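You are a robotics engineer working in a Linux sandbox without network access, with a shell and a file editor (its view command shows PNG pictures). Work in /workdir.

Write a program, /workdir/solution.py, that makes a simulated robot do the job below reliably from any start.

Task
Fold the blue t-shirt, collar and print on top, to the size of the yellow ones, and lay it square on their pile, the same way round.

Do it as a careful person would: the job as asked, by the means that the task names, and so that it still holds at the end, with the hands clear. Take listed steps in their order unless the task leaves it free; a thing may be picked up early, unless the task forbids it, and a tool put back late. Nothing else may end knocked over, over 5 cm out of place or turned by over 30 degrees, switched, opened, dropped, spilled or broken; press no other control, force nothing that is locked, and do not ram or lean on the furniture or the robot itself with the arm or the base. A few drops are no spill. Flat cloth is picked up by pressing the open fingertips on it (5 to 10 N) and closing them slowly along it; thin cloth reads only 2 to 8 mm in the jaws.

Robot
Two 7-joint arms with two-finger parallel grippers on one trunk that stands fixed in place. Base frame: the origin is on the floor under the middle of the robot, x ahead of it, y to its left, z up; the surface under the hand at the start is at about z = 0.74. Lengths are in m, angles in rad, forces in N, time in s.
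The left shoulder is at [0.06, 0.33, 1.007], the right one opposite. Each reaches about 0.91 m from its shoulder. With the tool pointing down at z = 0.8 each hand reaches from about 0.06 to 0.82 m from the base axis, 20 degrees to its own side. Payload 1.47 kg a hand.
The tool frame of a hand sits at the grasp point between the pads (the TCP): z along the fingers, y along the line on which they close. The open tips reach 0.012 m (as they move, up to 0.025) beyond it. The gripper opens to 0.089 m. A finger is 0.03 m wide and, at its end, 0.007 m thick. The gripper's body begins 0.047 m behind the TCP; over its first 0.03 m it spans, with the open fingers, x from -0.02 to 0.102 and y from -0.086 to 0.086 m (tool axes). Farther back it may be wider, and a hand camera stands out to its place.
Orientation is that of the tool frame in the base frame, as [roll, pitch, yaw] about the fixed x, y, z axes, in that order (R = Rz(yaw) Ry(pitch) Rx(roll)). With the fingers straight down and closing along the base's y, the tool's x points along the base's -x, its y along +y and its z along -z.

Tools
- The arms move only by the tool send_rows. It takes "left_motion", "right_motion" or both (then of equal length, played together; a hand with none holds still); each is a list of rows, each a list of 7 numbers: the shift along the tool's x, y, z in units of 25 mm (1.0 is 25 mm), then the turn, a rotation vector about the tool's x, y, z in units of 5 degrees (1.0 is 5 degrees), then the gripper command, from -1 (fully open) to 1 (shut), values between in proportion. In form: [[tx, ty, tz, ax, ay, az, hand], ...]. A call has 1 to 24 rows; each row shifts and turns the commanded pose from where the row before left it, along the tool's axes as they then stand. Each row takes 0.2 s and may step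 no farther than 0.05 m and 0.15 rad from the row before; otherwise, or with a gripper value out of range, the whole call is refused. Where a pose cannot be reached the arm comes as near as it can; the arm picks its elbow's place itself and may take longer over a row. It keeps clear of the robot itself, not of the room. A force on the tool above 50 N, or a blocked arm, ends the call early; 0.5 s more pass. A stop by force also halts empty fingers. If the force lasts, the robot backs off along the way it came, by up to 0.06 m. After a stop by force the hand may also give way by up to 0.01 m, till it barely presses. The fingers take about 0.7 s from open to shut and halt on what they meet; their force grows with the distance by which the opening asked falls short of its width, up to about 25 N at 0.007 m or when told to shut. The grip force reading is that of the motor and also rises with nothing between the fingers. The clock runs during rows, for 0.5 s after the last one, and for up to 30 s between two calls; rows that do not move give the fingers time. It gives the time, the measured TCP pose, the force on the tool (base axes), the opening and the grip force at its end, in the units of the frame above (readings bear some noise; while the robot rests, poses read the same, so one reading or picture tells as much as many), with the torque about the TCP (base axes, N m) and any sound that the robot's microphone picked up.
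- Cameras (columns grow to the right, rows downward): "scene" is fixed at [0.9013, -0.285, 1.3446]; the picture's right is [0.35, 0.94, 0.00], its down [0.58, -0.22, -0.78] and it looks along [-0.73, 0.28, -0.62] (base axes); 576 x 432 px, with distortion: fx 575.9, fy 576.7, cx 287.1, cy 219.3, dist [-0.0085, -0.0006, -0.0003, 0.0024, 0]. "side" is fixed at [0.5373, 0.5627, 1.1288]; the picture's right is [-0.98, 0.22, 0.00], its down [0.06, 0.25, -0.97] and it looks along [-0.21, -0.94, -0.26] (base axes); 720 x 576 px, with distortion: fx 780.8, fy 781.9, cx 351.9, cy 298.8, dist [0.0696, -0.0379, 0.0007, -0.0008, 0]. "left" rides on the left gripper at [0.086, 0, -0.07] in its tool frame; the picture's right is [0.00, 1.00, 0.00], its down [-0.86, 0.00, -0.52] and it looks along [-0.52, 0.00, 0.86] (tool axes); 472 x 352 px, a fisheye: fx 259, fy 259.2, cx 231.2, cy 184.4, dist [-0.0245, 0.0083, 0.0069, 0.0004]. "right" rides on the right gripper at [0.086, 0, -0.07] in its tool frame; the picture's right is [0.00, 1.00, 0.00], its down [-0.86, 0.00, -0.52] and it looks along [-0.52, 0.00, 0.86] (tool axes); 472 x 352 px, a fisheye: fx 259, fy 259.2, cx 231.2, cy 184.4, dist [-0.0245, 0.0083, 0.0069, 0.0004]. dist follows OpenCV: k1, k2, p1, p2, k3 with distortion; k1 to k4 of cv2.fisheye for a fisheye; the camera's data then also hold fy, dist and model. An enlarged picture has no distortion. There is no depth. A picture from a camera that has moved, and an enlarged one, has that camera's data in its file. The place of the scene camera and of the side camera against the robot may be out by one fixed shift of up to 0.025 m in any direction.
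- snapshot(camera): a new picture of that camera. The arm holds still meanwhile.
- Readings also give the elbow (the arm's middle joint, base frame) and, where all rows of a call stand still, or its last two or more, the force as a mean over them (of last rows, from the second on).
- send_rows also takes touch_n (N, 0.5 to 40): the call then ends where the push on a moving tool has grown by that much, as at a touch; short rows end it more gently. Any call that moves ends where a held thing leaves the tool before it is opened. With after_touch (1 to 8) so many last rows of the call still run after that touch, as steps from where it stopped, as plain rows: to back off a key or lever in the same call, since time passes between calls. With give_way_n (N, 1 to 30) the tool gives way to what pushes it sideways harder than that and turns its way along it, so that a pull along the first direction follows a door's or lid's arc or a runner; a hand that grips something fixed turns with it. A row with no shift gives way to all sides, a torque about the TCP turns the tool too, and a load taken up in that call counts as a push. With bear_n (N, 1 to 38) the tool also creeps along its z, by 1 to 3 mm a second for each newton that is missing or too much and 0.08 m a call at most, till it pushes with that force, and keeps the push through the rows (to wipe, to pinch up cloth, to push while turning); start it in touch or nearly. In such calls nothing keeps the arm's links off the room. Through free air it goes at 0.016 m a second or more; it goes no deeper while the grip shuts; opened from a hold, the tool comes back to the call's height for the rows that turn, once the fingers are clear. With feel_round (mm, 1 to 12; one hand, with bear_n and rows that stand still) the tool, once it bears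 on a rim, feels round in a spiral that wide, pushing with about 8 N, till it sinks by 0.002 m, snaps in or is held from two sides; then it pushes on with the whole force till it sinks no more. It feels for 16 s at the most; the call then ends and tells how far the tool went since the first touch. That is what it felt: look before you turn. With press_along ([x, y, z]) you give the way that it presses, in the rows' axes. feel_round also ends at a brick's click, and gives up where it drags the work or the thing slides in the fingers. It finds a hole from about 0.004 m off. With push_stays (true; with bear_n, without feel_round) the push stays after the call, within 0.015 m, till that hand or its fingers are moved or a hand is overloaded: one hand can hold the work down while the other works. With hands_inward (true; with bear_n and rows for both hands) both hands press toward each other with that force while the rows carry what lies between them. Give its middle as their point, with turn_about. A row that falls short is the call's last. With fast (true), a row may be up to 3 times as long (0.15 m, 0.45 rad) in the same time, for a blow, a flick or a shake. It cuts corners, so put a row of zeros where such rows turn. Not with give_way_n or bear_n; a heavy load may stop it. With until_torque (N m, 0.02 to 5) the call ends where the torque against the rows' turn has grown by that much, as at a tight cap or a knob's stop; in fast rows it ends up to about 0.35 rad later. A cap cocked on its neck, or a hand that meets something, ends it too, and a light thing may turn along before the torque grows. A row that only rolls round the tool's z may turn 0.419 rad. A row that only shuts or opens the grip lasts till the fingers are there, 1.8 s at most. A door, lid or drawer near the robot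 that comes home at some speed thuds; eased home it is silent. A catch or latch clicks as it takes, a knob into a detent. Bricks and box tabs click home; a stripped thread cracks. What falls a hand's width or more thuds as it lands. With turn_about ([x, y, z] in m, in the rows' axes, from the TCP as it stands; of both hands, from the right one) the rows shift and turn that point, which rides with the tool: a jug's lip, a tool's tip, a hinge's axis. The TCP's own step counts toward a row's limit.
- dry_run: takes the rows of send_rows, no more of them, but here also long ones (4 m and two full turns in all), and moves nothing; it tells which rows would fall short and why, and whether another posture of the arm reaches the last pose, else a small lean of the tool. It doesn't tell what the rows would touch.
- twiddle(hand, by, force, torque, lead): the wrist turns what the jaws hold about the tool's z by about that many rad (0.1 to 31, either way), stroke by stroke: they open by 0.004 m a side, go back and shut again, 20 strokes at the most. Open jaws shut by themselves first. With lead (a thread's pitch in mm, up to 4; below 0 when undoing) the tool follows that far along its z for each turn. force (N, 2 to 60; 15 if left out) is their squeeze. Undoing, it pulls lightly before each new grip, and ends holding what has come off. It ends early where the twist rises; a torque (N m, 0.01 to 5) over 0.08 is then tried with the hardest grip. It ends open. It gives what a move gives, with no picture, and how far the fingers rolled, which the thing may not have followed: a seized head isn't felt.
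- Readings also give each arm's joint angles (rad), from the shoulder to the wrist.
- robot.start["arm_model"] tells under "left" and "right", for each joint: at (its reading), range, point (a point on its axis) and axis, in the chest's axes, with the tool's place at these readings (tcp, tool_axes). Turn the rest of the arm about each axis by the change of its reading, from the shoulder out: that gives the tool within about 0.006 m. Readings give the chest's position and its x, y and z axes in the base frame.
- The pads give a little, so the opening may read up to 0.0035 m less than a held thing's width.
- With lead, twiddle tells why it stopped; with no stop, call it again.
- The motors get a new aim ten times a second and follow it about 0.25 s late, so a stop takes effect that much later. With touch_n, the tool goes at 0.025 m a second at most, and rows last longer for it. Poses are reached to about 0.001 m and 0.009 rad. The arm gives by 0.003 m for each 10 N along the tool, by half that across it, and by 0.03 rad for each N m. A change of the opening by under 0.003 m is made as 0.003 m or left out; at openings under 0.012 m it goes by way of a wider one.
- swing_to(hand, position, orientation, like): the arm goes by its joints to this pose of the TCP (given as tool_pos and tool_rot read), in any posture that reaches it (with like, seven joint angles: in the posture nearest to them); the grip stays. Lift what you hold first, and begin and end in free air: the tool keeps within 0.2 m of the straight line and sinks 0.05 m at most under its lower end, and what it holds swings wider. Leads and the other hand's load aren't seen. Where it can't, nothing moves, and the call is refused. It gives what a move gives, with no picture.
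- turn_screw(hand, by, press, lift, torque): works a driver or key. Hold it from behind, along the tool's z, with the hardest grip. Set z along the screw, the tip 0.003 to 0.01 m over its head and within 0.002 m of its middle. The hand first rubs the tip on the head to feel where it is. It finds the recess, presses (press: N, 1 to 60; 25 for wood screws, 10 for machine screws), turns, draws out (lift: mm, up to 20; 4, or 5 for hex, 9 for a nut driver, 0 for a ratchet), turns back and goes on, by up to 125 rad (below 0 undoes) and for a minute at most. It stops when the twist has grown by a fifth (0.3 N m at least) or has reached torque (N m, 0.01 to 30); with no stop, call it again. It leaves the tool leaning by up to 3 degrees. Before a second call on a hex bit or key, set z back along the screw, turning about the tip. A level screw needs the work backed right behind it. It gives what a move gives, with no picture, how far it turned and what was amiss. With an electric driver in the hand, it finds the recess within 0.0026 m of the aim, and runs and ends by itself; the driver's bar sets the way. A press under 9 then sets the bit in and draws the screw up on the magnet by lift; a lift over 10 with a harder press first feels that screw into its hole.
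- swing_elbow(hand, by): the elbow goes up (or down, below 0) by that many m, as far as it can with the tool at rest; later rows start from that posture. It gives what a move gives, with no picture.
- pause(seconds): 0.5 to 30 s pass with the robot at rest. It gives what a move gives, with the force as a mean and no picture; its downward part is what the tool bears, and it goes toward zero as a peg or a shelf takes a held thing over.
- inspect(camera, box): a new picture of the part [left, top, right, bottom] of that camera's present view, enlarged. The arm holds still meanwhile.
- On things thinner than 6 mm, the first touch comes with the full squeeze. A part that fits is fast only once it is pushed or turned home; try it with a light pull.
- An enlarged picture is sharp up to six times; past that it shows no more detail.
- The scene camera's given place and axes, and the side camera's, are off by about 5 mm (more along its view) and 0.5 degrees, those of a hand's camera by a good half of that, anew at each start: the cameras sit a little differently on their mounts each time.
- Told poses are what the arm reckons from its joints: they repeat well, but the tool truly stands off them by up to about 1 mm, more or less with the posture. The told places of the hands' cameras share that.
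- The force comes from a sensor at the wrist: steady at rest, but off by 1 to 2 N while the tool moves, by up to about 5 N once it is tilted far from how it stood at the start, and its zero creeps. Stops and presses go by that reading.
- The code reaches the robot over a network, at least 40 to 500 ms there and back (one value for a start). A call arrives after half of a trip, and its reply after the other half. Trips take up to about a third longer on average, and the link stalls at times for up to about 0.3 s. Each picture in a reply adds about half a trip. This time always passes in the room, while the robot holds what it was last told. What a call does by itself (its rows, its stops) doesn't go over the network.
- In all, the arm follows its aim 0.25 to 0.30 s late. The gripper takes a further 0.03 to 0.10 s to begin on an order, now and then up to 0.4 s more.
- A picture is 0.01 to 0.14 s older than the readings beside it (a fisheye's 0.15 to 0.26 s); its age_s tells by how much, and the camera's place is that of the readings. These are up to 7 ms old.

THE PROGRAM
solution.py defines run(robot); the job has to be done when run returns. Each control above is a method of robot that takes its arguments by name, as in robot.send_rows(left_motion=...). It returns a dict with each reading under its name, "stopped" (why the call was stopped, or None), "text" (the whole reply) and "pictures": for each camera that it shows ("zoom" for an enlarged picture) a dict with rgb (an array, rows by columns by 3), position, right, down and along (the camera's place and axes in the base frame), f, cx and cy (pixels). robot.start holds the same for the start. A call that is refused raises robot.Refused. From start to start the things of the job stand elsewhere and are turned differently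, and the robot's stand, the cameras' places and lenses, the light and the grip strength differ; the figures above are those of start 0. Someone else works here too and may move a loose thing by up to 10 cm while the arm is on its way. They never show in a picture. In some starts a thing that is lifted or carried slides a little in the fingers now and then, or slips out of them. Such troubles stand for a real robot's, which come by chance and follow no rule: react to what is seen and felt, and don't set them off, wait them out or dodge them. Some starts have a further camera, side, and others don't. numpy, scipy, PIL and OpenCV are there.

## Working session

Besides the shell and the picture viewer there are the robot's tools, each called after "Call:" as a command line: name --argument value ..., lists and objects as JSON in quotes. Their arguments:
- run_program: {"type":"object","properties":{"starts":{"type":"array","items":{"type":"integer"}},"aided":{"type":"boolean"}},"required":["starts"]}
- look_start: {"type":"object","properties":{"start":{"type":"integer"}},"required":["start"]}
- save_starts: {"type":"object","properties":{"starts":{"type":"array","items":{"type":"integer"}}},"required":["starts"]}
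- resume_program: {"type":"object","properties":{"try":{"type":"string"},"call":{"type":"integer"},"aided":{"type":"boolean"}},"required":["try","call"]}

Start 0 reads:
clock: 0.0
left_tool_pos: [0.3746, 0.1161, 1.0932]
left_tool_rot: [-3.142, 0.0, -3.14]
left_contact_force: [0.0, 0.0, 0.0]
left_ft_torque: [0.0, 0.0, 0.0]
left_width: 0.0887
left_grip_force: 0.0
left_joint angles: [1.058, -0.358, -0.372, 2.009, -0.127, 1.47, -2.421]
left_elbow: [0.0491, 0.389, 1.2988]
right_tool_pos: [0.3869, -0.2543, 1.1125]
right_tool_rot: [-3.141, 0.001, -3.141]
right_contact_force: [0.0, 0.0, 0.0]
right_ft_torque: [0.0, 0.0, 0.0]
right_width: 0.0887
right_grip_force: 0.0
right_joint angles: [1.319, -0.712, -0.702, 2.044, -0.438, 1.67, -2.436]
right_elbow: [0.0529, -0.495, 1.2553]
chest position: [-0.0002, -0.0001, 1.0069]
chest axes: [[1.0, 0.0004, 0.0], [-0.0004, 1.0, 0.0], [0.0, 0.0, 1.0]]
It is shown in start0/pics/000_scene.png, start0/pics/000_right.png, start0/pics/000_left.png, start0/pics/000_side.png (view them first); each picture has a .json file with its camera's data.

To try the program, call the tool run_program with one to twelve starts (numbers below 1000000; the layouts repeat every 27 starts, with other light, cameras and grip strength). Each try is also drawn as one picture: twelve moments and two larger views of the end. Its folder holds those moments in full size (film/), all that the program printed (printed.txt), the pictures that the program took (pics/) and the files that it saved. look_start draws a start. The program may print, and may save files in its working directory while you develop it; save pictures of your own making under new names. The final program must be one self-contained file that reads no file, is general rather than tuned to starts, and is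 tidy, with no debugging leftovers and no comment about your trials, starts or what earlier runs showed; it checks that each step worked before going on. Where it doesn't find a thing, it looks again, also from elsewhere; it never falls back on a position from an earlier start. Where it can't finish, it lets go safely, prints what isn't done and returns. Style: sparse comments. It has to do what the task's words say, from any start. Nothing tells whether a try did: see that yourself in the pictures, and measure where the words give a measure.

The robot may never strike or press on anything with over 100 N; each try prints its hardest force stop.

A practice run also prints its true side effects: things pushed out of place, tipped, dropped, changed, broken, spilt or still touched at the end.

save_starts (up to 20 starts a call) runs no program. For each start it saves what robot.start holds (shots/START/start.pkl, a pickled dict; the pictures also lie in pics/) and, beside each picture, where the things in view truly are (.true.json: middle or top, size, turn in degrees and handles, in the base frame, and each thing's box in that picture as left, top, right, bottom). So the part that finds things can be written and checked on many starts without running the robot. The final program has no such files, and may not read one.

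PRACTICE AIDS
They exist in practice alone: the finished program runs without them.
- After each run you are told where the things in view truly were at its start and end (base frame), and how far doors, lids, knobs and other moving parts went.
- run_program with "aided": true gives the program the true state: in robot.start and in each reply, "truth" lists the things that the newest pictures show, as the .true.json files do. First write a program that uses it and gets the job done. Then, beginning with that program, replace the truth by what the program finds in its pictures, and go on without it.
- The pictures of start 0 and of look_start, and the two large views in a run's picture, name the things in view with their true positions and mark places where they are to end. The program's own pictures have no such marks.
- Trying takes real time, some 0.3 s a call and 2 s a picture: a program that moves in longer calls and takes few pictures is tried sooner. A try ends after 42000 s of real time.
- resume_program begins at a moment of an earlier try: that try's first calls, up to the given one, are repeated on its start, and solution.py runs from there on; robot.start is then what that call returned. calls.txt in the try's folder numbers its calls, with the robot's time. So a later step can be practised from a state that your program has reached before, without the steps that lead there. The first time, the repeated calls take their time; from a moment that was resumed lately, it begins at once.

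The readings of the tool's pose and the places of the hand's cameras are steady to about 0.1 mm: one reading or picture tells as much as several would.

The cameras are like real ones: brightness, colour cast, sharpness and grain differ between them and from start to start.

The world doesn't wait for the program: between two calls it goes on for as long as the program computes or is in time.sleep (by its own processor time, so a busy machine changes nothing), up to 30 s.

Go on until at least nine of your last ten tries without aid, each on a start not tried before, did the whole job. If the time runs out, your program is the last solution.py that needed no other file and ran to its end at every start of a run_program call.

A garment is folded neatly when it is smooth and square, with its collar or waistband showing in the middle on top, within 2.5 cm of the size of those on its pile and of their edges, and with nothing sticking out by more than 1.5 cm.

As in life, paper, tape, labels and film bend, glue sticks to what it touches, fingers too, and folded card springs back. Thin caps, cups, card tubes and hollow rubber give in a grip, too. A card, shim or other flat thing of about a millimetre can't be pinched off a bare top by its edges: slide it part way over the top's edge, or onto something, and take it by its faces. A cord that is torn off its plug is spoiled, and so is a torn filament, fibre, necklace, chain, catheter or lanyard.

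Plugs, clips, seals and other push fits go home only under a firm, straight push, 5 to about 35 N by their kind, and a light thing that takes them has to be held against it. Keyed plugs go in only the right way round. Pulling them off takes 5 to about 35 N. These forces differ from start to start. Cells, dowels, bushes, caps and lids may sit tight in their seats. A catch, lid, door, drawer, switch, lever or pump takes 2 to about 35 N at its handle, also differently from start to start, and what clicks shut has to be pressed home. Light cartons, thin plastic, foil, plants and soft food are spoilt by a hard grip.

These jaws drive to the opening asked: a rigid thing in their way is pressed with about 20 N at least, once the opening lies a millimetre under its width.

```bash
cd /workdir; ls -laR . | head -50; cat start0/pics/*.json; nproc; free -g; python3 -V; pip list 2>/dev/null
```

```text
.:
total 16
drwxr-xr-x  4 agent agent 4096 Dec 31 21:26 .
drwxr-xr-x 22 root  root  4096 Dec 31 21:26 ..
drwxr-xr-x  2 agent agent 4096 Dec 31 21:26 pics
drwxr-xr-x  3 agent agent 4096 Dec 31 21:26 start0

./pics:
total 8
drwxr-xr-x 2 agent agent 4096 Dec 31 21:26 .
drwxr-xr-x 4 agent agent 4096 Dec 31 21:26 ..

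./start0:
total 12
drwxr-xr-x 3 agent agent 4096 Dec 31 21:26 .
drwxr-xr-x 4 agent agent 4096 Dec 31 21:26 ..
drwxr-xr-x 2 agent agent 4096 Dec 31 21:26 pics

./start0/pics:
total 1272
drwxr-xr-x 2 agent agent   4096 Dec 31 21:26 .
drwxr-xr-x 3 agent agent   4096 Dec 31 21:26 ..
-rw-r--r-- 1 agent agent    271 Jan  1  1970 000_left.json
-rw-r--r-- 1 agent agent 199355 Jan  1  1970 000_left.png
-rw-r--r-- 1 agent agent    273 Jan  1  1970 000_right.json
-rw-r--r-- 1 agent agent 238619 Jan  1  1970 000_right.png
-rw-r--r-- 1 agent agent    277 Jan  1  1970 000_scene.json
-rw-r--r-- 1 agent agent 362240 Jan  1  1970 000_scene.png
-rw-r--r-- 1 agent agent    277 Jan  1  1970 000_side.json
-rw-r--r-- 1 agent agent 470930 Jan  1  1970 000_side.png
{"position": [0.2883, 0.1148, 1.1634], "right": [-0.0005, 1.0, 0.0005], "down": [0.8562, 0.0002, 0.5166], "along": [0.5166, 0.0007, -0.8562], "f": 259.0, "cx": 231.2, "cy": 184.4, "fy": 259.2, "dist": [-0.0245, 0.0083, 0.0069, 0.0004], "model": "fisheye", "age_s": 0.189}{"position": [0.3014, -0.2545, 1.1816], "right": [0.0018, 1.0, 0.0007], "down": [0.8554, -0.0019, 0.5179], "along": [0.5179, -0.0003, -0.8554], "f": 259.0, "cx": 231.2, "cy": 184.4, "fy": 259.2, "dist": [-0.0245, 0.0083, 0.0069, 0.0004], "model": "fisheye", "age_s": 0.211}{"position": [0.9013, -0.285, 1.3446], "right": [0.3537, 0.9353, 0.0], "down": [0.5808, -0.2197, -0.7839], "along": [-0.7332, 0.2773, -0.6209], "f": 575.9, "cx": 287.1, "cy": 219.3, "fy": 576.7, "dist": [-0.0085, -0.0006, -0.0003, 0.0024, 0], "model": "radial", "age_s": 0.113}{"position": [0.5373, 0.5627, 1.1288], "right": [-0.9755, 0.2201, 0.0], "down": [0.0566, 0.2509, -0.9664], "along": [-0.2127, -0.9426, -0.2572], "f": 780.8, "cx": 351.9, "cy": 298.8, "fy": 781.9, "dist": [0.0696, -0.0379, 0.0007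, -0.0008, 0], "model": "radial", "age_s": 0.132}2
               total        used        free      shared  buff/cache   available
Mem:               3           0           3           0           0           3
Swap:              0           0           0
Python 3.13.15
```

View /workdir/start0/pics/000_scene.png

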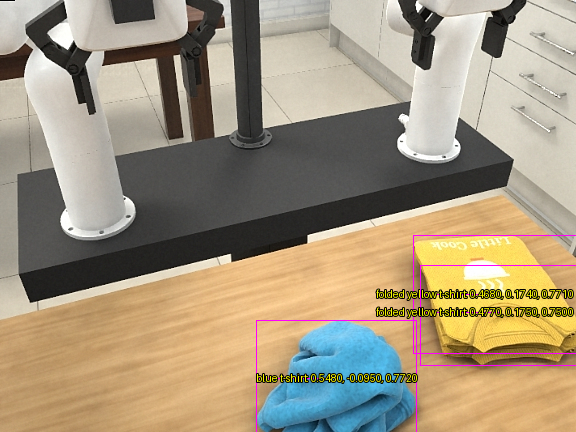

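View /workdir/start0/pics/000_right.png

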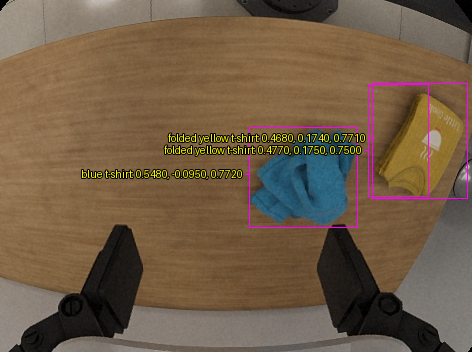

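View /workdir/start0/pics/000_left.png

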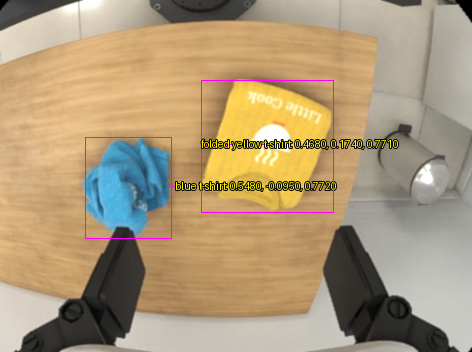

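View /workdir/start0/pics/000_side.png

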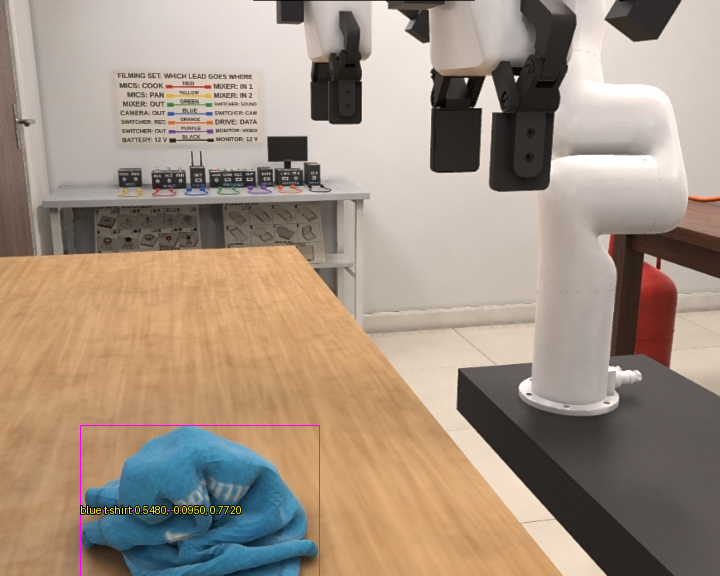

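Call:
save_starts --starts '[0,1,2,3,4,5,6,7,8,9,10,11,12,13,14,15,16,17,18,19]'

```text
shots/0: start.pkl, pics/000_scene.true.json, pics/000_right.true.json, pics/000_left.true.json, pics/000_side.true.json
shots/1: start.pkl, pics/000_scene.true.json, pics/000_right.true.json, pics/000_left.true.json, pics/000_side.true.json
shots/2: start.pkl, pics/000_scene.true.json, pics/000_right.true.json, pics/000_left.true.json, pics/000_side.true.json
shots/3: start.pkl, pics/000_scene.true.json, pics/000_right.true.json, pics/000_left.true.json, pics/000_side.true.json
shots/4: start.pkl, pics/000_scene.true.json, pics/000_right.true.json, pics/000_left.true.json, pics/000_side.true.json
shots/5: start.pkl, pics/000_scene.true.json, pics/000_right.true.json, pics/000_left.true.json, pics/000_side.true.json
shots/6: start.pkl, pics/000_scene.true.json, pics/000_right.true.json, pics/000_left.true.json, pics/000_side.true.json
shots/7: start.pkl, pics/000_scene.true.json, pics/000_right.true.json, pics/000_left.true.json, pics/000_side.true.json
shots/8: start.pkl, pics/000_scene.true.json, pics/000_right.true.json, pics/000_left.true.json, pics/000_side.true.json
shots/9: start.pkl, pics/000_scene.true.json, pics/000_right.true.json, pics/000_left.true.json, pics/000_side.true.json
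shots/10: start.pkl, pics/000_scene.true.json, pics/000_right.true.json, pics/000_left.true.json, pics/000_side.true.json
shots/11: start.pkl, pics/000_scene.true.json, pics/000_right.true.json, pics/000_left.true.json, pics/000_side.true.json
shots/12: start.pkl, pics/000_scene.true.json, pics/000_right.true.json, pics/000_left.true.json, pics/000_side.true.json
shots/13: start.pkl, pics/000_scene.true.json, pics/000_right.true.json, pics/000_left.true.json, pics/000_side.true.json
shots/14: start.pkl, pics/000_scene.true.json, pics/000_right.true.json, pics/000_left.true.json, pics/000_side.true.json
shots/15: start.pkl, pics/000_scene.true.json, pics/000_right.true.json, pics/000_left.true.json, pics/000_side.true.json
shots/16: start.pkl, pics/000_scene.true.json, pics/000_right.true.json, pics/000_left.true.json, pics/000_side.true.json
shots/17: start.pkl, pics/000_scene.true.json, pics/000_right.true.json, pics/000_left.true.json, pics/000_side.true.json
shots/18: start.pkl, pics/000_scene.true.json, pics/000_right.true.json, pics/000_left.true.json, pics/000_side.true.json
shots/19: start.pkl, pics/000_scene.true.json, pics/000_right.true.json, pics/000_left.true.json, pics/000_side.true.json
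```

```bash
cd /workdir; python3 -c "
import numpy, scipy, cv2, PIL
print(numpy.__version__, scipy.__version__, cv2.__version__, PIL.__version__)
"; python3 -c "import matplotlib" ; python3 -c "import skimage"; python3 -c "import torch"; python3 -c "import numba"; python3 -c "import mujoco"; which gcc g++ cc clang; df -h /workdir
```

```text
2.3.5 1.16.1 4.12.0 12.3.0
Filesystem      Size  Used Avail Use% Mounted on
/dev/vda        252G  1.4G   80G   2% /Traceback (most recent call last):
  File "<string>", line 1, in <module>
    import matplotlib
ModuleNotFoundError: No module named 'matplotlib'
Traceback (most recent call last):
  File "<string>", line 1, in <module>
    import skimage
ModuleNotFoundError: No module named 'skimage'
Traceback (most recent call last):
  File "<string>", line 1, in <module>
    import torch
ModuleNotFoundError: No module named 'torch'
Traceback (most recent call last):
  File "<string>", line 1, in <module>
    import numba
ModuleNotFoundError: No module named 'numba'
which: no gcc in (/usr/local/sbin:/usr/local/bin:/usr/sbin:/usr/bin:/sbin:/bin)
which: no g++ in (/usr/local/sbin:/usr/local/bin:/usr/sbin:/usr/bin:/sbin:/bin)
which: no cc in (/usr/local/sbin:/usr/local/bin:/usr/sbin:/usr/bin:/sbin:/bin)
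which: no clang in (/usr/local/sbin:/usr/local/bin:/usr/sbin:/usr/bin:/sbin:/bin)
```

Call:
save_starts --starts '[20,21,22,23,24,25,26,27,28,29,30,31,32,33,34,35,36,37,38,39]'

```text
shots/20: start.pkl, pics/000_scene.true.json, pics/000_right.true.json, pics/000_left.true.json, pics/000_side.true.json
shots/21: start.pkl, pics/000_scene.true.json, pics/000_right.true.json, pics/000_left.true.json, pics/000_side.true.json
shots/22: start.pkl, pics/000_scene.true.json, pics/000_right.true.json, pics/000_left.true.json, pics/000_side.true.json
shots/23: start.pkl, pics/000_scene.true.json, pics/000_right.true.json, pics/000_left.true.json, pics/000_side.true.json
shots/24: start.pkl, pics/000_scene.true.json, pics/000_right.true.json, pics/000_left.true.json, pics/000_side.true.json
shots/25: start.pkl, pics/000_scene.true.json, pics/000_right.true.json, pics/000_left.true.json, pics/000_side.true.json
shots/26: start.pkl, pics/000_scene.true.json, pics/000_right.true.json, pics/000_left.true.json, pics/000_side.true.json
shots/27: start.pkl, pics/000_scene.true.json, pics/000_right.true.json, pics/000_left.true.json, pics/000_side.true.json
shots/28: start.pkl, pics/000_scene.true.json, pics/000_right.true.json, pics/000_left.true.json, pics/000_side.true.json
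shots/29: start.pkl, pics/000_scene.true.json, pics/000_right.true.json, pics/000_left.true.json, pics/000_side.true.json
shots/30: start.pkl, pics/000_scene.true.json, pics/000_right.true.json, pics/000_left.true.json, pics/000_side.true.json
shots/31: start.pkl, pics/000_scene.true.json, pics/000_right.true.json, pics/000_left.true.json, pics/000_side.true.json
shots/32: start.pkl, pics/000_scene.true.json, pics/000_right.true.json, pics/000_left.true.json, pics/000_side.true.json
shots/33: start.pkl, pics/000_scene.true.json, pics/000_right.true.json, pics/000_left.true.json, pics/000_side.true.json
shots/34: start.pkl, pics/000_scene.true.json, pics/000_right.true.json, pics/000_left.true.json, pics/000_side.true.json
shots/35: start.pkl, pics/000_scene.true.json, pics/000_right.true.json, pics/000_left.true.json, pics/000_side.true.json
shots/36: start.pkl, pics/000_scene.true.json, pics/000_right.true.json, pics/000_left.true.json, pics/000_side.true.json
shots/37: start.pkl, pics/000_scene.true.json, pics/000_right.true.json, pics/000_left.true.json, pics/000_side.true.json
shots/38: start.pkl, pics/000_scene.true.json, pics/000_right.true.json, pics/000_left.true.json, pics/000_side.true.json
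shots/39: start.pkl, pics/000_scene.true.json, pics/000_right.true.json, pics/000_left.true.json, pics/000_side.true.json
```

```bash
cd /workdir; ls shots/0 shots/0/pics; cat shots/0/pics/000_left.true.json; echo; cat shots/1/pics/000_left.true.json; python3 -c "
import pickle
s=pickle.load(open('shots/0/start.pkl','rb'))
for k,v in s.items():
    if k=='pictures':
        for c,p in v.items(): print(c,{a:(b if a!='rgb' else b.shape) for a,b in p.items()})
    else: print(k,repr(v))
"
```

```text
shots/0:
pics
start.pkl

shots/0/pics:
000_left.json
000_left.png
000_left.true.json
000_right.json
000_right.png
000_right.true.json
000_scene.json
000_scene.png
000_scene.true.json
000_side.json
000_side.png
000_side.true.json
{"time_s": 0.0, "things": [{"name": "blue t-shirt", "centre": [0.548, -0.095, 0.772], "corners": [[0.446, -0.046, 0.744], [0.597, -0.213, 0.748], [0.648, -0.138, 0.742], [0.476, 0.003, 0.743]], "top_z": 0.851, "own_corners": [[0.469, -0.101, 0.741], [0.541, -0.092, 0.741], [0.598, -0.194, 0.741], [0.492, -0.019, 0.741]], "lies_open": 0.2, "neck": [0.632, -0.117, 0.745], "box": [85, 137, 171, 238]}, {"name": "folded yellow t-shirt", "centre": [0.468, 0.174, 0.771], "size": [0.189, 0.229, 0.021], "yaw": -106.0, "tilt": 0, "foot_top_z": [0.761, 0.782], "box": [201, 80, 333, 212]}, {"name": "folded yellow t-shirt", "centre": [0.477, 0.175, 0.75], "size": [0.189, 0.229, 0.021], "yaw": -109.0, "tilt": 0, "foot_top_z": [0.738, 0.762]}]}
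{"time_s": 0.0, "things": [{"name": "blue t-shirt", "centre": [0.587, -0.058, 0.772], "corners": [[0.48, -0.021, 0.744], [0.65, -0.169, 0.748], [0.691, -0.089, 0.742], [0.503, 0.031, 0.743]], "top_z": 0.851, "own_corners": [[0.509, -0.073, 0.741], [0.58, -0.055, 0.741], [0.649, -0.149, 0.741], [0.522, 0.011, 0.741]], "lies_open": 0.21, "neck": [0.673, -0.07, 0.745], "box": [72, 130, 164, 243]}, {"name": "folded yellow t-shirt", "centre": [0.61, 0.265, 0.771], "size": [0.189, 0.229, 0.021], "yaw": -80.0, "tilt": 0, "foot_top_z": [0.761, 0.782], "box": [238, 143, 345, 256]}, {"name": "folded yellow t-shirt", "centre": [0.621, 0.277, 0.75], "size": [0.189, 0.229, 0.021], "yaw": -83.0, "tilt": 0, "foot_top_z": [0.738, 0.762], "box": [244, 142, 346, 160]}]}stopped None
text 'clock: 0.0\nleft_tool_pos: [0.3746, 0.1161, 1.0932]\nleft_tool_rot: [-3.142, 0.0, -3.14]\nleft_contact_force: [0.0, 0.0, 0.0]\nleft_ft_torque: [0.0, 0.0, 0.0]\nleft_width: 0.0887\nleft_grip_force: 0.0\nleft_joint angles: [1.058, -0.358, -0.372, 2.009, -0.127, 1.47, -2.421]\nleft_elbow: [0.0491, 0.389, 1.2988]\nright_tool_pos: [0.3869, -0.2543, 1.1125]\nright_tool_rot: [-3.141, 0.001, -3.141]\nright_contact_force: [0.0, 0.0, 0.0]\nright_ft_torque: [0.0, 0.0, 0.0]\nright_width: 0.0887\nright_grip_force: 0.0\nright_joint angles: [1.319, -0.712, -0.702, 2.044, -0.438, 1.67, -2.436]\nright_elbow: [0.0529, -0.495, 1.2553]\nchest position: [-0.0002, -0.0001, 1.0069]\nchest axes: [[1.0, 0.0004, 0.0], [-0.0004, 1.0, 0.0], [0.0, 0.0, 1.0]]'
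clock 0.0
left_tool_pos [0.3746, 0.1161, 1.0932]
left_tool_rot [-3.142, 0.0, -3.14]
left_contact_force [0.0, 0.0, 0.0]
left_ft_torque [0.0, 0.0, 0.0]
left_width 0.0887
left_grip_force 0.0
left_joint angles [1.058, -0.358, -0.372, 2.009, -0.127, 1.47, -2.421]
left_elbow [0.0491, 0.389, 1.2988]
right_tool_pos [0.3869, -0.2543, 1.1125]
right_tool_rot [-3.141, 0.001, -3.141]
right_contact_force [0.0, 0.0, 0.0]
right_ft_torque [0.0, 0.0, 0.0]
right_width 0.0887
right_grip_force 0.0
right_joint angles [1.319, -0.712, -0.702, 2.044, -0.438, 1.67, -2.436]
right_elbow [0.0529, -0.495, 1.2553]
chest position [-0.0002, -0.0001, 1.0069]
chest axes [[1.0, 0.0004, 0.0], [-0.0004, 1.0, 0.0], [0.0, 0.0, 1.0]]
scene {'position': array([ 0.9013, -0.285 ,  1.3446]), 'right': array([0.3537, 0.9353, 0.    ]), 'down': array([ 0.5808, -0.2197, -0.7839]), 'along': array([-0.7332,  0.2773, -0.6209]), 'f': 575.9, 'cx': 287.1, 'cy': 219.3, 'fy': 576.7, 'dist': array([-0.0085, -0.0006, -0.0003,  0.0024,  0.    ]), 'model': 'radial', 'age_s': 0.113, 'rgb': (432, 576, 3)}
right {'position': array([ 0.3014, -0.2545,  1.1816]), 'right': array([1.8e-03, 1.0e+00, 7.0e-04]), 'down': array([ 0.8554, -0.0019,  0.5179]), 'along': array([ 5.179e-01, -3.000e-04, -8.554e-01]), 'f': 259.0, 'cx': 231.2, 'cy': 184.4, 'fy': 259.2, 'dist': array([-0.0245,  0.0083,  0.0069,  0.0004]), 'model': 'fisheye', 'age_s': 0.211, 'rgb': (352, 472, 3)}
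left {'position': array([0.2883, 0.1148, 1.1634]), 'right': array([-5.e-04,  1.e+00,  5.e-04]), 'down': array([8.562e-01, 2.000e-04, 5.166e-01]), 'along': array([ 5.166e-01,  7.000e-04, -8.562e-01]), 'f': 259.0, 'cx': 231.2, 'cy': 184.4, 'fy': 259.2, 'dist': array([-0.0245,  0.0083,  0.0069,  0.0004]), 'model': 'fisheye', 'age_s': 0.189, 'rgb': (352, 472, 3)}
side {'position': array([0.5373, 0.5627, 1.1288]), 'right': array([-0.9755,  0.2201,  0.    ]), 'down': array([ 0.0566,  0.2509, -0.9664]), 'along': array([-0.2127, -0.9426, -0.2572]), 'f': 780.8, 'cx': 351.9, 'cy': 298.8, 'fy': 781.9, 'dist': array([ 0.0696, -0.0379,  0.0007, -0.0008,  0.    ]), 'model': 'radial', 'age_s': 0.132, 'rgb': (576, 720, 3)}
arm_model {'left': {'at': [1.0568, -0.35744, -0.37123, 2.00852, -0.12811, 1.46869, -2.42025], 'range': [[-3.05433, 3.05433], [-2.02458, 2.05949], [-3.05433, 3.05433], [-0.05236, 3.15905], [-3.05433, 3.05433], [-1.65806, 3.10669], [-3.05433, 3.05433]], 'point': [[0.06, 0.33, 0.0], [0.06, 0.33, 0.0], [0.0096, 0.4193, 0.2745], [0.0487, 0.3887, 0.2916], [0.3172, 0.1663, 0.3332], [0.3172, 0.1663, 0.3332], [0.3744, 0.1162, 0.2362]], 'axis': [[0.0, 0.0, -1.0], [0.8708, 0.4916, 0.0], [0.172, -0.3047, -0.9368], [0.6444, 0.7541, -0.1269], [-0.7478, 0.6561, 0.1018], [0.6596, 0.7517, 0.0002], [-0.0002, -0.0001, 1.0]], 'slides': [False, False, False, False, False, False, False], 'tcp': [0.3744, 0.1162, 0.0864], 'tool_axes': [[-1.0, -0.0012, -0.0002], [-0.0012, 1.0, 0.0001], [0.0002, 0.0001, -1.0]]}, 'right': {'at': [1.31947, -0.71262, -0.70162, 2.04326, -0.43878, 1.66976, -2.43718], 'range': [[-3.05433, 3.05433], [-2.02458, 2.05949], [-3.05433, 3.05433], [-0.05236, 3.15905], [-3.05433, 3.05433], [-1.65806, 3.10669], [-3.05433, 3.05433]], 'point': [[0.06, -0.33, 0.0], [0.06, -0.33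, 0.0], [0.0124, -0.5155, 0.2217], [0.0527, -0.4946, 0.2479], [0.3285, -0.3037, 0.3521], [0.3285, -0.3037, 0.3521], [0.3866, -0.2545, 0.2553]], 'axis': [[0.0, 0.0, 1.0], [-0.9686, 0.2487, 0.0], [-0.1626, -0.6332, 0.7567], [-0.6184, 0.663, 0.4219], [0.7587, 0.6437, 0.1004], [-0.6469, 0.7626, -0.0008], [0.0018, 0.0004, -1.0]], 'slides': [False, False, False, False, False, False, False], 'tcp': [0.3868, -0.2545, 0.1055], 'tool_axes': [[-1.0, 0.0009, -0.0018], [0.0009, 1.0, 0.0004], [0.0018, 0.0004, -1.0]]}}
```

```bash
cd /workdir; cat > /workdir/mont.py <<'E'
import pickle,sys,json,numpy as np,cv2
def tile(ims,cols):
    h=max(i.shape[0] for i in ims);w=max(i.shape[1] for i in ims)
    rows=(len(ims)+cols-1)//cols
    o=np.zeros((rows*h,cols*w,3),np.uint8)
    for k,i in enumerate(ims):
        r,c=divmod(k,cols);o[r*h:r*h+i.shape[0],c*w:c*w+i.shape[1]]=i
    return o
E
mkdir -p v; python3 - <<'E'
from mont import *
ims=[]
for s in range(40):
    st=pickle.load(open(f'shots/{s}/start.pkl','rb'))
    t=json.load(open(f'shots/{s}/pics/000_left.true.json'))['things']
    t2=json.load(open(f'shots/{s}/pics/000_right.true.json'))['things']
    tt={ (x['name'],tuple(x['centre'])):x for x in t+t2}
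    print(s,list(st['pictures']),np.round(st['left_tool_pos'],2),np.round(st['right_tool_pos'],2),np.round(st['chest position'],3))
    for x in tt.values():
        print('    ',x['name'],x['centre'],x.get('size'),x.get('yaw'),x.get('top_z'),x.get('lies_open'),x.get('foot_top_z'))
    im=st['pictures']['left']['rgb'][:,:,::-1].copy()
    cv2.putText(im,str(s),(5,25),0,0.8,(0,0,255),2)
    ims.append(im)
cv2.imwrite('v/a.png',tile(ims[:16],4));cv2.imwrite('v/b.png',tile(ims[16:32],4))
E
```

```text
0 ['scene', 'right', 'left', 'side'] [0.37 0.12 1.09] [ 0.39 -0.25  1.11] [-0.    -0.     1.007]
     blue t-shirt [0.548, -0.095, 0.772] None None 0.851 0.2 None
     folded yellow t-shirt [0.468, 0.174, 0.771] [0.189, 0.229, 0.021] -106.0 None None [0.761, 0.782]
     folded yellow t-shirt [0.477, 0.175, 0.75] [0.189, 0.229, 0.021] -109.0 None None [0.738, 0.762]
1 ['scene', 'right', 'left', 'side'] [0.44 0.15 1.05] [ 0.42 -0.18  1.04] [0.    0.    1.007]
     blue t-shirt [0.587, -0.058, 0.772] None None 0.851 0.21 None
     folded yellow t-shirt [0.61, 0.265, 0.771] [0.189, 0.229, 0.021] -80.0 None None [0.761, 0.782]
     folded yellow t-shirt [0.621, 0.277, 0.75] [0.189, 0.229, 0.021] -83.0 None None [0.738, 0.762]
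2 ['scene', 'right', 'left', 'side'] [0.43 0.32 1.03] [ 0.45 -0.1   1.05] [-0.    -0.     1.007]
     blue t-shirt [0.501, 0.045, 0.772] None None 0.851 0.21 None
     folded yellow t-shirt [0.508, 0.323, 0.771] [0.189, 0.229, 0.021] -104.0 None None [0.761, 0.782]
     folded yellow t-shirt [0.517, 0.323, 0.75] [0.189, 0.229, 0.021] -106.0 None None [0.738, 0.762]
3 ['scene', 'right', 'left', 'side'] [0.46 0.07 1.03] [ 0.4  -0.23  1.1 ] [ 0.    -0.     1.007]
     blue t-shirt [0.47, -0.143, 0.772] None None 0.851 0.21 None
     folded yellow t-shirt [0.552, 0.112, 0.771] [0.189, 0.229, 0.021] -88.0 None None [0.761, 0.782]
     folded yellow t-shirt [0.562, 0.117, 0.75] [0.189, 0.229, 0.021] -91.0 None None [0.738, 0.762]
4 ['scene', 'right', 'left', 'side'] [0.45 0.12 1.02] [ 0.45 -0.33  1.05] [ 0.    -0.     1.007]
     blue t-shirt [0.515, -0.133, 0.772] None None 0.851 0.21 None
     folded yellow t-shirt [0.558, 0.152, 0.771] [0.189, 0.229, 0.021] -88.0 None None [0.761, 0.782]
     folded yellow t-shirt [0.568, 0.156, 0.75] [0.189, 0.229, 0.021] -91.0 None None [0.738, 0.762]
5 ['scene', 'right', 'left', 'side'] [0.4  0.24 1.11] [ 0.44 -0.15  1.04] [-0.     0.     1.007]
     blue t-shirt [0.529, -0.01, 0.772] None None 0.851 0.2 None
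     folded yellow t-shirt [0.476, 0.31, 0.771] [0.189, 0.229, 0.021] -88.0 None None [0.761, 0.782]
     folded yellow t-shirt [0.487, 0.315, 0.75] [0.189, 0.229, 0.021] -90.0 None None [0.738, 0.762]
6 ['scene', 'right', 'left', 'side'] [0.42 0.19 1.05] [ 0.36 -0.16  1.11] [-0.    -0.     1.007]
     blue t-shirt [0.46, -0.067, 0.772] None None 0.851 0.21 None
     folded yellow t-shirt [0.428, 0.229, 0.771] [0.189, 0.229, 0.021] -114.0 None None [0.761, 0.782]
     folded yellow t-shirt [0.437, 0.234, 0.75] [0.189, 0.229, 0.021] -117.0 None None [0.738, 0.762]
7 ['scene', 'right', 'left', 'side'] [0.46 0.07 1.02] [ 0.42 -0.38  1.11] [0.    0.    1.007]
     blue t-shirt [0.678, -0.233, 0.772] None None 0.851 0.2 None
     folded yellow t-shirt [0.61, 0.046, 0.771] [0.189, 0.229, 0.021] -106.0 None None [0.761, 0.782]
     folded yellow t-shirt [0.62, 0.047, 0.75] [0.189, 0.229, 0.021] -108.0 None None [0.738, 0.762]
8 ['scene', 'right', 'left', 'side'] [0.39 0.26 1.08] [ 0.38 -0.09  1.07] [ 0.    -0.     1.007]
     blue t-shirt [0.483, -0.006, 0.772] None None 0.851 0.2 None
     folded yellow t-shirt [0.496, 0.293, 0.771] [0.189, 0.229, 0.021] -72.0 None None [0.761, 0.782]
     folded yellow t-shirt [0.505, 0.304, 0.75] [0.189, 0.229, 0.021] -74.0 None None [0.738, 0.762]
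9 ['scene', 'right', 'left', 'side'] [0.42 0.19 1.06] [ 0.37 -0.12  1.07] [-0.     0.     1.007]
     blue t-shirt [0.617, -0.005, 0.772] None None 0.851 0.2 None
     folded yellow t-shirt [0.639, 0.275, 0.771] [0.189, 0.229, 0.021] -107.0 None None [0.761, 0.782]
     folded yellow t-shirt [0.648, 0.277, 0.75] [0.189, 0.229, 0.021] -110.0 None None [0.738, 0.762]
10 ['scene', 'right', 'left', 'side'] [0.37 0.13 1.07] [ 0.42 -0.2   1.05] [ 0.    -0.     1.007]
     blue t-shirt [0.574, -0.045, 0.772] None None 0.851 0.2 None
     folded yellow t-shirt [0.558, 0.194, 0.771] [0.189, 0.229, 0.021] -109.0 None None [0.761, 0.782]
     folded yellow t-shirt [0.567, 0.196, 0.75] [0.189, 0.229, 0.021] -112.0 None None [0.738, 0.762]
11 ['scene', 'right', 'left', 'side'] [ 0.46 -0.01  1.11] [ 0.36 -0.44  1.01] [-0.     0.     1.007]
     blue t-shirt [0.492, -0.186, 0.772] None None 0.851 0.2 None
     folded yellow t-shirt [0.371, 0.033, 0.771] [0.189, 0.229, 0.021] -89.0 None None [0.761, 0.782]
     folded yellow t-shirt [0.381, 0.037, 0.75] [0.189, 0.229, 0.021] -91.0 None None [0.738, 0.762]
12 ['scene', 'right', 'left', 'side'] [0.43 0.18 1.07] [ 0.38 -0.26  1.1 ] [ 0.    -0.     1.007]
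     blue t-shirt [0.527, -0.113, 0.772] None None 0.851 0.21 None
     folded yellow t-shirt [0.453, 0.194, 0.771] [0.189, 0.229, 0.021] -111.0 None None [0.761, 0.782]
     folded yellow t-shirt [0.463, 0.197, 0.75] [0.189, 0.229, 0.021] -113.0 None None [0.738, 0.762]
13 ['scene', 'right', 'left', 'side'] [0.43 0.18 1.04] [ 0.4  -0.23  1.11] [ 0.    -0.     1.007]
     blue t-shirt [0.573, -0.076, 0.772] None None 0.851 0.2 None
     folded yellow t-shirt [0.509, 0.165, 0.771] [0.189, 0.229, 0.021] -88.0 None None [0.761, 0.782]
     folded yellow t-shirt [0.519, 0.17, 0.75] [0.189, 0.229, 0.021] -90.0 None None [0.738, 0.762]
14 ['scene', 'right', 'left', 'side'] [0.36 0.16 1.09] [ 0.42 -0.19  1.07] [-0.     0.     1.007]
     blue t-shirt [0.494, -0.03, 0.772] None None 0.851 0.21 None
     folded yellow t-shirt [0.494, 0.244, 0.771] [0.189, 0.229, 0.021] -74.0 None None [0.761, 0.782]
     folded yellow t-shirt [0.503, 0.256, 0.75] [0.189, 0.229, 0.021] -76.0 None None [0.738, 0.762]
15 ['scene', 'right', 'left', 'side'] [ 0.39 -0.05  1.09] [ 0.44 -0.46  1.03] [ 0.    -0.     1.007]
     blue t-shirt [0.542, -0.26, 0.772] None None 0.851 0.21 None
     folded yellow t-shirt [0.423, -0.033, 0.771] [0.189, 0.229, 0.021] -79.0 None None [0.761, 0.782]
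     folded yellow t-shirt [0.434, -0.021, 0.75] [0.189, 0.229, 0.021] -81.0 None None [0.738, 0.762]
16 ['scene', 'right', 'left', 'side'] [0.38 0.11 1.09] [ 0.42 -0.19  1.02] [-0.    -0.     1.007]
     blue t-shirt [0.556, -0.053, 0.772] None None 0.851 0.21 None
     folded yellow t-shirt [0.568, 0.178, 0.771] [0.189, 0.229, 0.021] -80.0 None None [0.761, 0.782]
     folded yellow t-shirt [0.579, 0.19, 0.75] [0.189, 0.229, 0.021] -82.0 None None [0.738, 0.762]
17 ['scene', 'right', 'left', 'side'] [0.44 0.13 1.03] [ 0.43 -0.26  1.04] [-0.    -0.     1.007]
     blue t-shirt [0.538, -0.051, 0.772] None None 0.851 0.2 None
     folded yellow t-shirt [0.518, 0.192, 0.771] [0.189, 0.229, 0.021] -69.0 None None [0.761, 0.782]
     folded yellow t-shirt [0.527, 0.201, 0.75] [0.189, 0.229, 0.021] -72.0 None None [0.738, 0.762]
18 ['scene', 'right', 'left', 'side'] [0.38 0.09 1.09] [ 0.44 -0.22  1.05] [-0.     0.     1.007]
     blue t-shirt [0.501, -0.103, 0.772] None None 0.851 0.21 None
     folded yellow t-shirt [0.527, 0.181, 0.771] [0.189, 0.229, 0.021] -104.0 None None [0.761, 0.782]
     folded yellow t-shirt [0.536, 0.18, 0.75] [0.189, 0.229, 0.021] -106.0 None None [0.738, 0.762]
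19 ['scene', 'right', 'left', 'side'] [0.4  0.5  1.03] [0.46 0.02 1.01] [ 0.    -0.     1.007]
     blue t-shirt [0.42, 0.319, 0.772] None None 0.851 0.2 None
     folded yellow t-shirt [0.36, 0.548, 0.771] [0.189, 0.229, 0.021] -81.0 None None [0.761, 0.782]
     folded yellow t-shirt [0.371, 0.559, 0.75] [0.189, 0.229, 0.021] -84.0 None None [0.738, 0.762]
20 ['scene', 'right', 'left', 'side'] [0.44 0.29 1.01] [ 0.38 -0.1   1.09] [-0.    -0.     1.007]
     blue t-shirt [0.644, 0.162, 0.772] None None 0.851 0.21 None
     folded yellow t-shirt [0.632, 0.395, 0.771] [0.189, 0.229, 0.021] -100.0 None None [0.761, 0.782]
     folded yellow t-shirt [0.641, 0.392, 0.75] [0.189, 0.229, 0.021] -102.0 None None [0.738, 0.762]
21 ['scene', 'right', 'left', 'side'] [0.36 0.36 1.09] [ 0.46 -0.02  1.04] [-0.     0.     1.007]
     blue t-shirt [0.528, 0.14, 0.772] None None 0.851 0.21 None
     folded yellow t-shirt [0.56, 0.383, 0.771] [0.189, 0.229, 0.021] -101.0 None None [0.761, 0.782]
     folded yellow t-shirt [0.57, 0.381, 0.75] [0.189, 0.229, 0.021] -103.0 None None [0.738, 0.762]
22 ['scene', 'right', 'left', 'side'] [0.42 0.19 1.07] [ 0.43 -0.17  1.05] [ 0.    -0.     1.007]
     blue t-shirt [0.437, 0.064, 0.772] None None 0.851 0.21 None
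     folded yellow t-shirt [0.548, 0.327, 0.771] [0.189, 0.229, 0.021] -86.0 None None [0.761, 0.782]
     folded yellow t-shirt [0.559, 0.333, 0.75] [0.189, 0.229, 0.021] -89.0 None None [0.738, 0.762]
23 ['scene', 'right', 'left', 'side'] [0.41 0.21 1.08] [ 0.43 -0.17  1.02] [ 0.    -0.     1.007]
     blue t-shirt [0.533, 0.027, 0.772] None None 0.851 0.21 None
     folded yellow t-shirt [0.496, 0.275, 0.771] [0.189, 0.229, 0.021] -64.0 None None [0.761, 0.782]
     folded yellow t-shirt [0.503, 0.28, 0.75] [0.189, 0.229, 0.021] -66.0 None None [0.738, 0.762]
24 ['scene', 'right', 'left', 'side'] [0.41 0.22 1.03] [ 0.43 -0.16  1.06] [0.    0.    1.007]
     blue t-shirt [0.631, -0.028, 0.772] None None 0.851 0.2 None
     folded yellow t-shirt [0.467, 0.254, 0.771] [0.189, 0.229, 0.021] -88.0 None None [0.761, 0.782]
     folded yellow t-shirt [0.477, 0.259, 0.75] [0.189, 0.229, 0.021] -90.0 None None [0.738, 0.762]
25 ['scene', 'right', 'left', 'side'] [0.44 0.16 1.03] [ 0.37 -0.13  1.08] [-0.    -0.     1.007]
     blue t-shirt [0.604, -0.038, 0.772] None None 0.851 0.2 None
     folded yellow t-shirt [0.625, 0.233, 0.771] [0.189, 0.229, 0.021] -113.0 None None [0.761, 0.782]
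     folded yellow t-shirt [0.634, 0.238, 0.75] [0.189, 0.229, 0.021] -116.0 None None [0.738, 0.762]
26 ['scene', 'right', 'left', 'side'] [0.36 0.15 1.11] [ 0.4  -0.24  1.07] [0.    0.    1.007]
     blue t-shirt [0.654, -0.04, 0.772] None None 0.851 0.21 None
     folded yellow t-shirt [0.644, 0.185, 0.771] [0.189, 0.229, 0.021] -118.0 None None [0.761, 0.782]
27 ['scene', 'right', 'left', 'side'] [0.37 0.12 1.1 ] [ 0.42 -0.2   1.02] [ 0.    -0.     1.007]
     blue t-shirt [0.548, -0.095, 0.772] None None 0.851 0.2 None
     folded yellow t-shirt [0.468, 0.174, 0.771] [0.189, 0.229, 0.021] -106.0 None None [0.761, 0.782]
     folded yellow t-shirt [0.477, 0.175, 0.75] [0.189, 0.229, 0.021] -109.0 None None [0.738, 0.762]
28 ['scene', 'right', 'left', 'side'] [0.35 0.18 1.11] [ 0.41 -0.21  1.05] [-0.    -0.     1.007]
     blue t-shirt [0.587, -0.058, 0.772] None None 0.851 0.21 None
     folded yellow t-shirt [0.61, 0.265, 0.771] [0.189, 0.229, 0.021] -80.0 None None [0.761, 0.782]
29 ['scene', 'right', 'left', 'side'] [0.4  0.31 1.05] [ 0.46 -0.08  1.04] [ 0.    -0.     1.007]
     blue t-shirt [0.501, 0.045, 0.772] None None 0.851 0.21 None
     folded yellow t-shirt [0.508, 0.323, 0.771] [0.189, 0.229, 0.021] -104.0 None None [0.761, 0.782]
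     folded yellow t-shirt [0.517, 0.323, 0.75] [0.189, 0.229, 0.021] -106.0 None None [0.738, 0.762]
30 ['scene', 'right', 'left', 'side'] [0.45 0.1  1.04] [ 0.49 -0.29  1.01] [0.    0.    1.007]
     blue t-shirt [0.47, -0.143, 0.772] None None 0.851 0.21 None
     folded yellow t-shirt [0.552, 0.112, 0.771] [0.189, 0.229, 0.021] -88.0 None None [0.761, 0.782]
     folded yellow t-shirt [0.562, 0.117, 0.75] [0.189, 0.229, 0.021] -91.0 None None [0.738, 0.762]
31 ['scene', 'right', 'left', 'side'] [0.45 0.13 1.03] [ 0.49 -0.35  1.01] [-0.    -0.     1.007]
     blue t-shirt [0.515, -0.133, 0.772] None None 0.851 0.21 None
     folded yellow t-shirt [0.558, 0.152, 0.771] [0.189, 0.229, 0.021] -88.0 None None [0.761, 0.782]
     folded yellow t-shirt [0.568, 0.156, 0.75] [0.189, 0.229, 0.021] -91.0 None None [0.738, 0.762]
32 ['scene', 'right', 'left', 'side'] [0.44 0.23 1.08] [ 0.44 -0.13  1.04] [ 0.    -0.     1.007]
     blue t-shirt [0.529, -0.01, 0.772] None None 0.851 0.2 None
     folded yellow t-shirt [0.476, 0.31, 0.771] [0.189, 0.229, 0.021] -88.0 None None [0.761, 0.782]
     folded yellow t-shirt [0.487, 0.315, 0.75] [0.189, 0.229, 0.021] -90.0 None None [0.738, 0.762]
33 ['scene', 'right', 'left', 'side'] [0.44 0.14 1.06] [ 0.42 -0.19  1.06] [ 0.    -0.     1.007]
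     blue t-shirt [0.46, -0.067, 0.772] None None 0.851 0.21 None
     folded yellow t-shirt [0.427, 0.23, 0.771] [0.189, 0.229, 0.021] -114.0 None None [0.761, 0.782]
     folded yellow t-shirt [0.437, 0.234, 0.75] [0.189, 0.229, 0.021] -117.0 None None [0.738, 0.762]
34 ['scene', 'right', 'left', 'side'] [0.5  0.01 1.02] [ 0.46 -0.32  1.06] [ 0.    -0.     1.007]
     blue t-shirt [0.678, -0.233, 0.772] None None 0.851 0.2 None
     folded yellow t-shirt [0.61, 0.047, 0.771] [0.189, 0.229, 0.021] -106.0 None None [0.761, 0.782]
     folded yellow t-shirt [0.619, 0.047, 0.75] [0.189, 0.229, 0.021] -108.0 None None [0.738, 0.762]
35 ['scene', 'right', 'left', 'side'] [0.4  0.24 1.05] [ 0.44 -0.13  1.02] [ 0.    -0.     1.007]
     blue t-shirt [0.483, -0.007, 0.772] None None 0.851 0.2 None
     folded yellow t-shirt [0.496, 0.293, 0.771] [0.189, 0.229, 0.021] -72.0 None None [0.761, 0.782]
     folded yellow t-shirt [0.505, 0.304, 0.75] [0.189, 0.229, 0.021] -74.0 None None [0.738, 0.762]
36 ['scene', 'right', 'left', 'side'] [0.47 0.23 1.05] [ 0.36 -0.15  1.1 ] [-0.    -0.     1.007]
     blue t-shirt [0.617, -0.005, 0.772] None None 0.851 0.2 None
     folded yellow t-shirt [0.639, 0.275, 0.771] [0.189, 0.229, 0.021] -107.0 None None [0.761, 0.782]
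     folded yellow t-shirt [0.648, 0.276, 0.75] [0.189, 0.229, 0.021] -110.0 None None [0.738, 0.762]
37 ['scene', 'right', 'left', 'side'] [0.36 0.15 1.08] [ 0.42 -0.19  1.04] [ 0.    -0.     1.007]
     blue t-shirt [0.574, -0.045, 0.772] None None 0.851 0.2 None
     folded yellow t-shirt [0.558, 0.194, 0.771] [0.189, 0.229, 0.021] -109.0 None None [0.761, 0.782]
     folded yellow t-shirt [0.567, 0.196, 0.75] [0.189, 0.229, 0.021] -112.0 None None [0.738, 0.762]
38 ['scene', 'right', 'left', 'side'] [ 0.46 -0.01  1.  ] [ 0.4  -0.4   1.04] [-0.    -0.     1.007]
     blue t-shirt [0.492, -0.186, 0.772] None None 0.851 0.2 None
     folded yellow t-shirt [0.371, 0.033, 0.771] [0.189, 0.229, 0.021] -89.0 None None [0.761, 0.782]
     folded yellow t-shirt [0.381, 0.037, 0.75] [0.189, 0.229, 0.021] -91.0 None None [0.738, 0.762]
39 ['scene', 'right', 'left', 'side'] [0.43 0.17 1.02] [ 0.35 -0.18  1.11] [-0.    -0.     1.007]
     blue t-shirt [0.527, -0.113, 0.772] None None 0.851 0.21 None
     folded yellow t-shirt [0.453, 0.193, 0.771] [0.189, 0.229, 0.021] -111.0 None None [0.761, 0.782]
     folded yellow t-shirt [0.463, 0.197, 0.75] [0.189, 0.229, 0.021] -113.0 None None [0.738, 0.762]
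```

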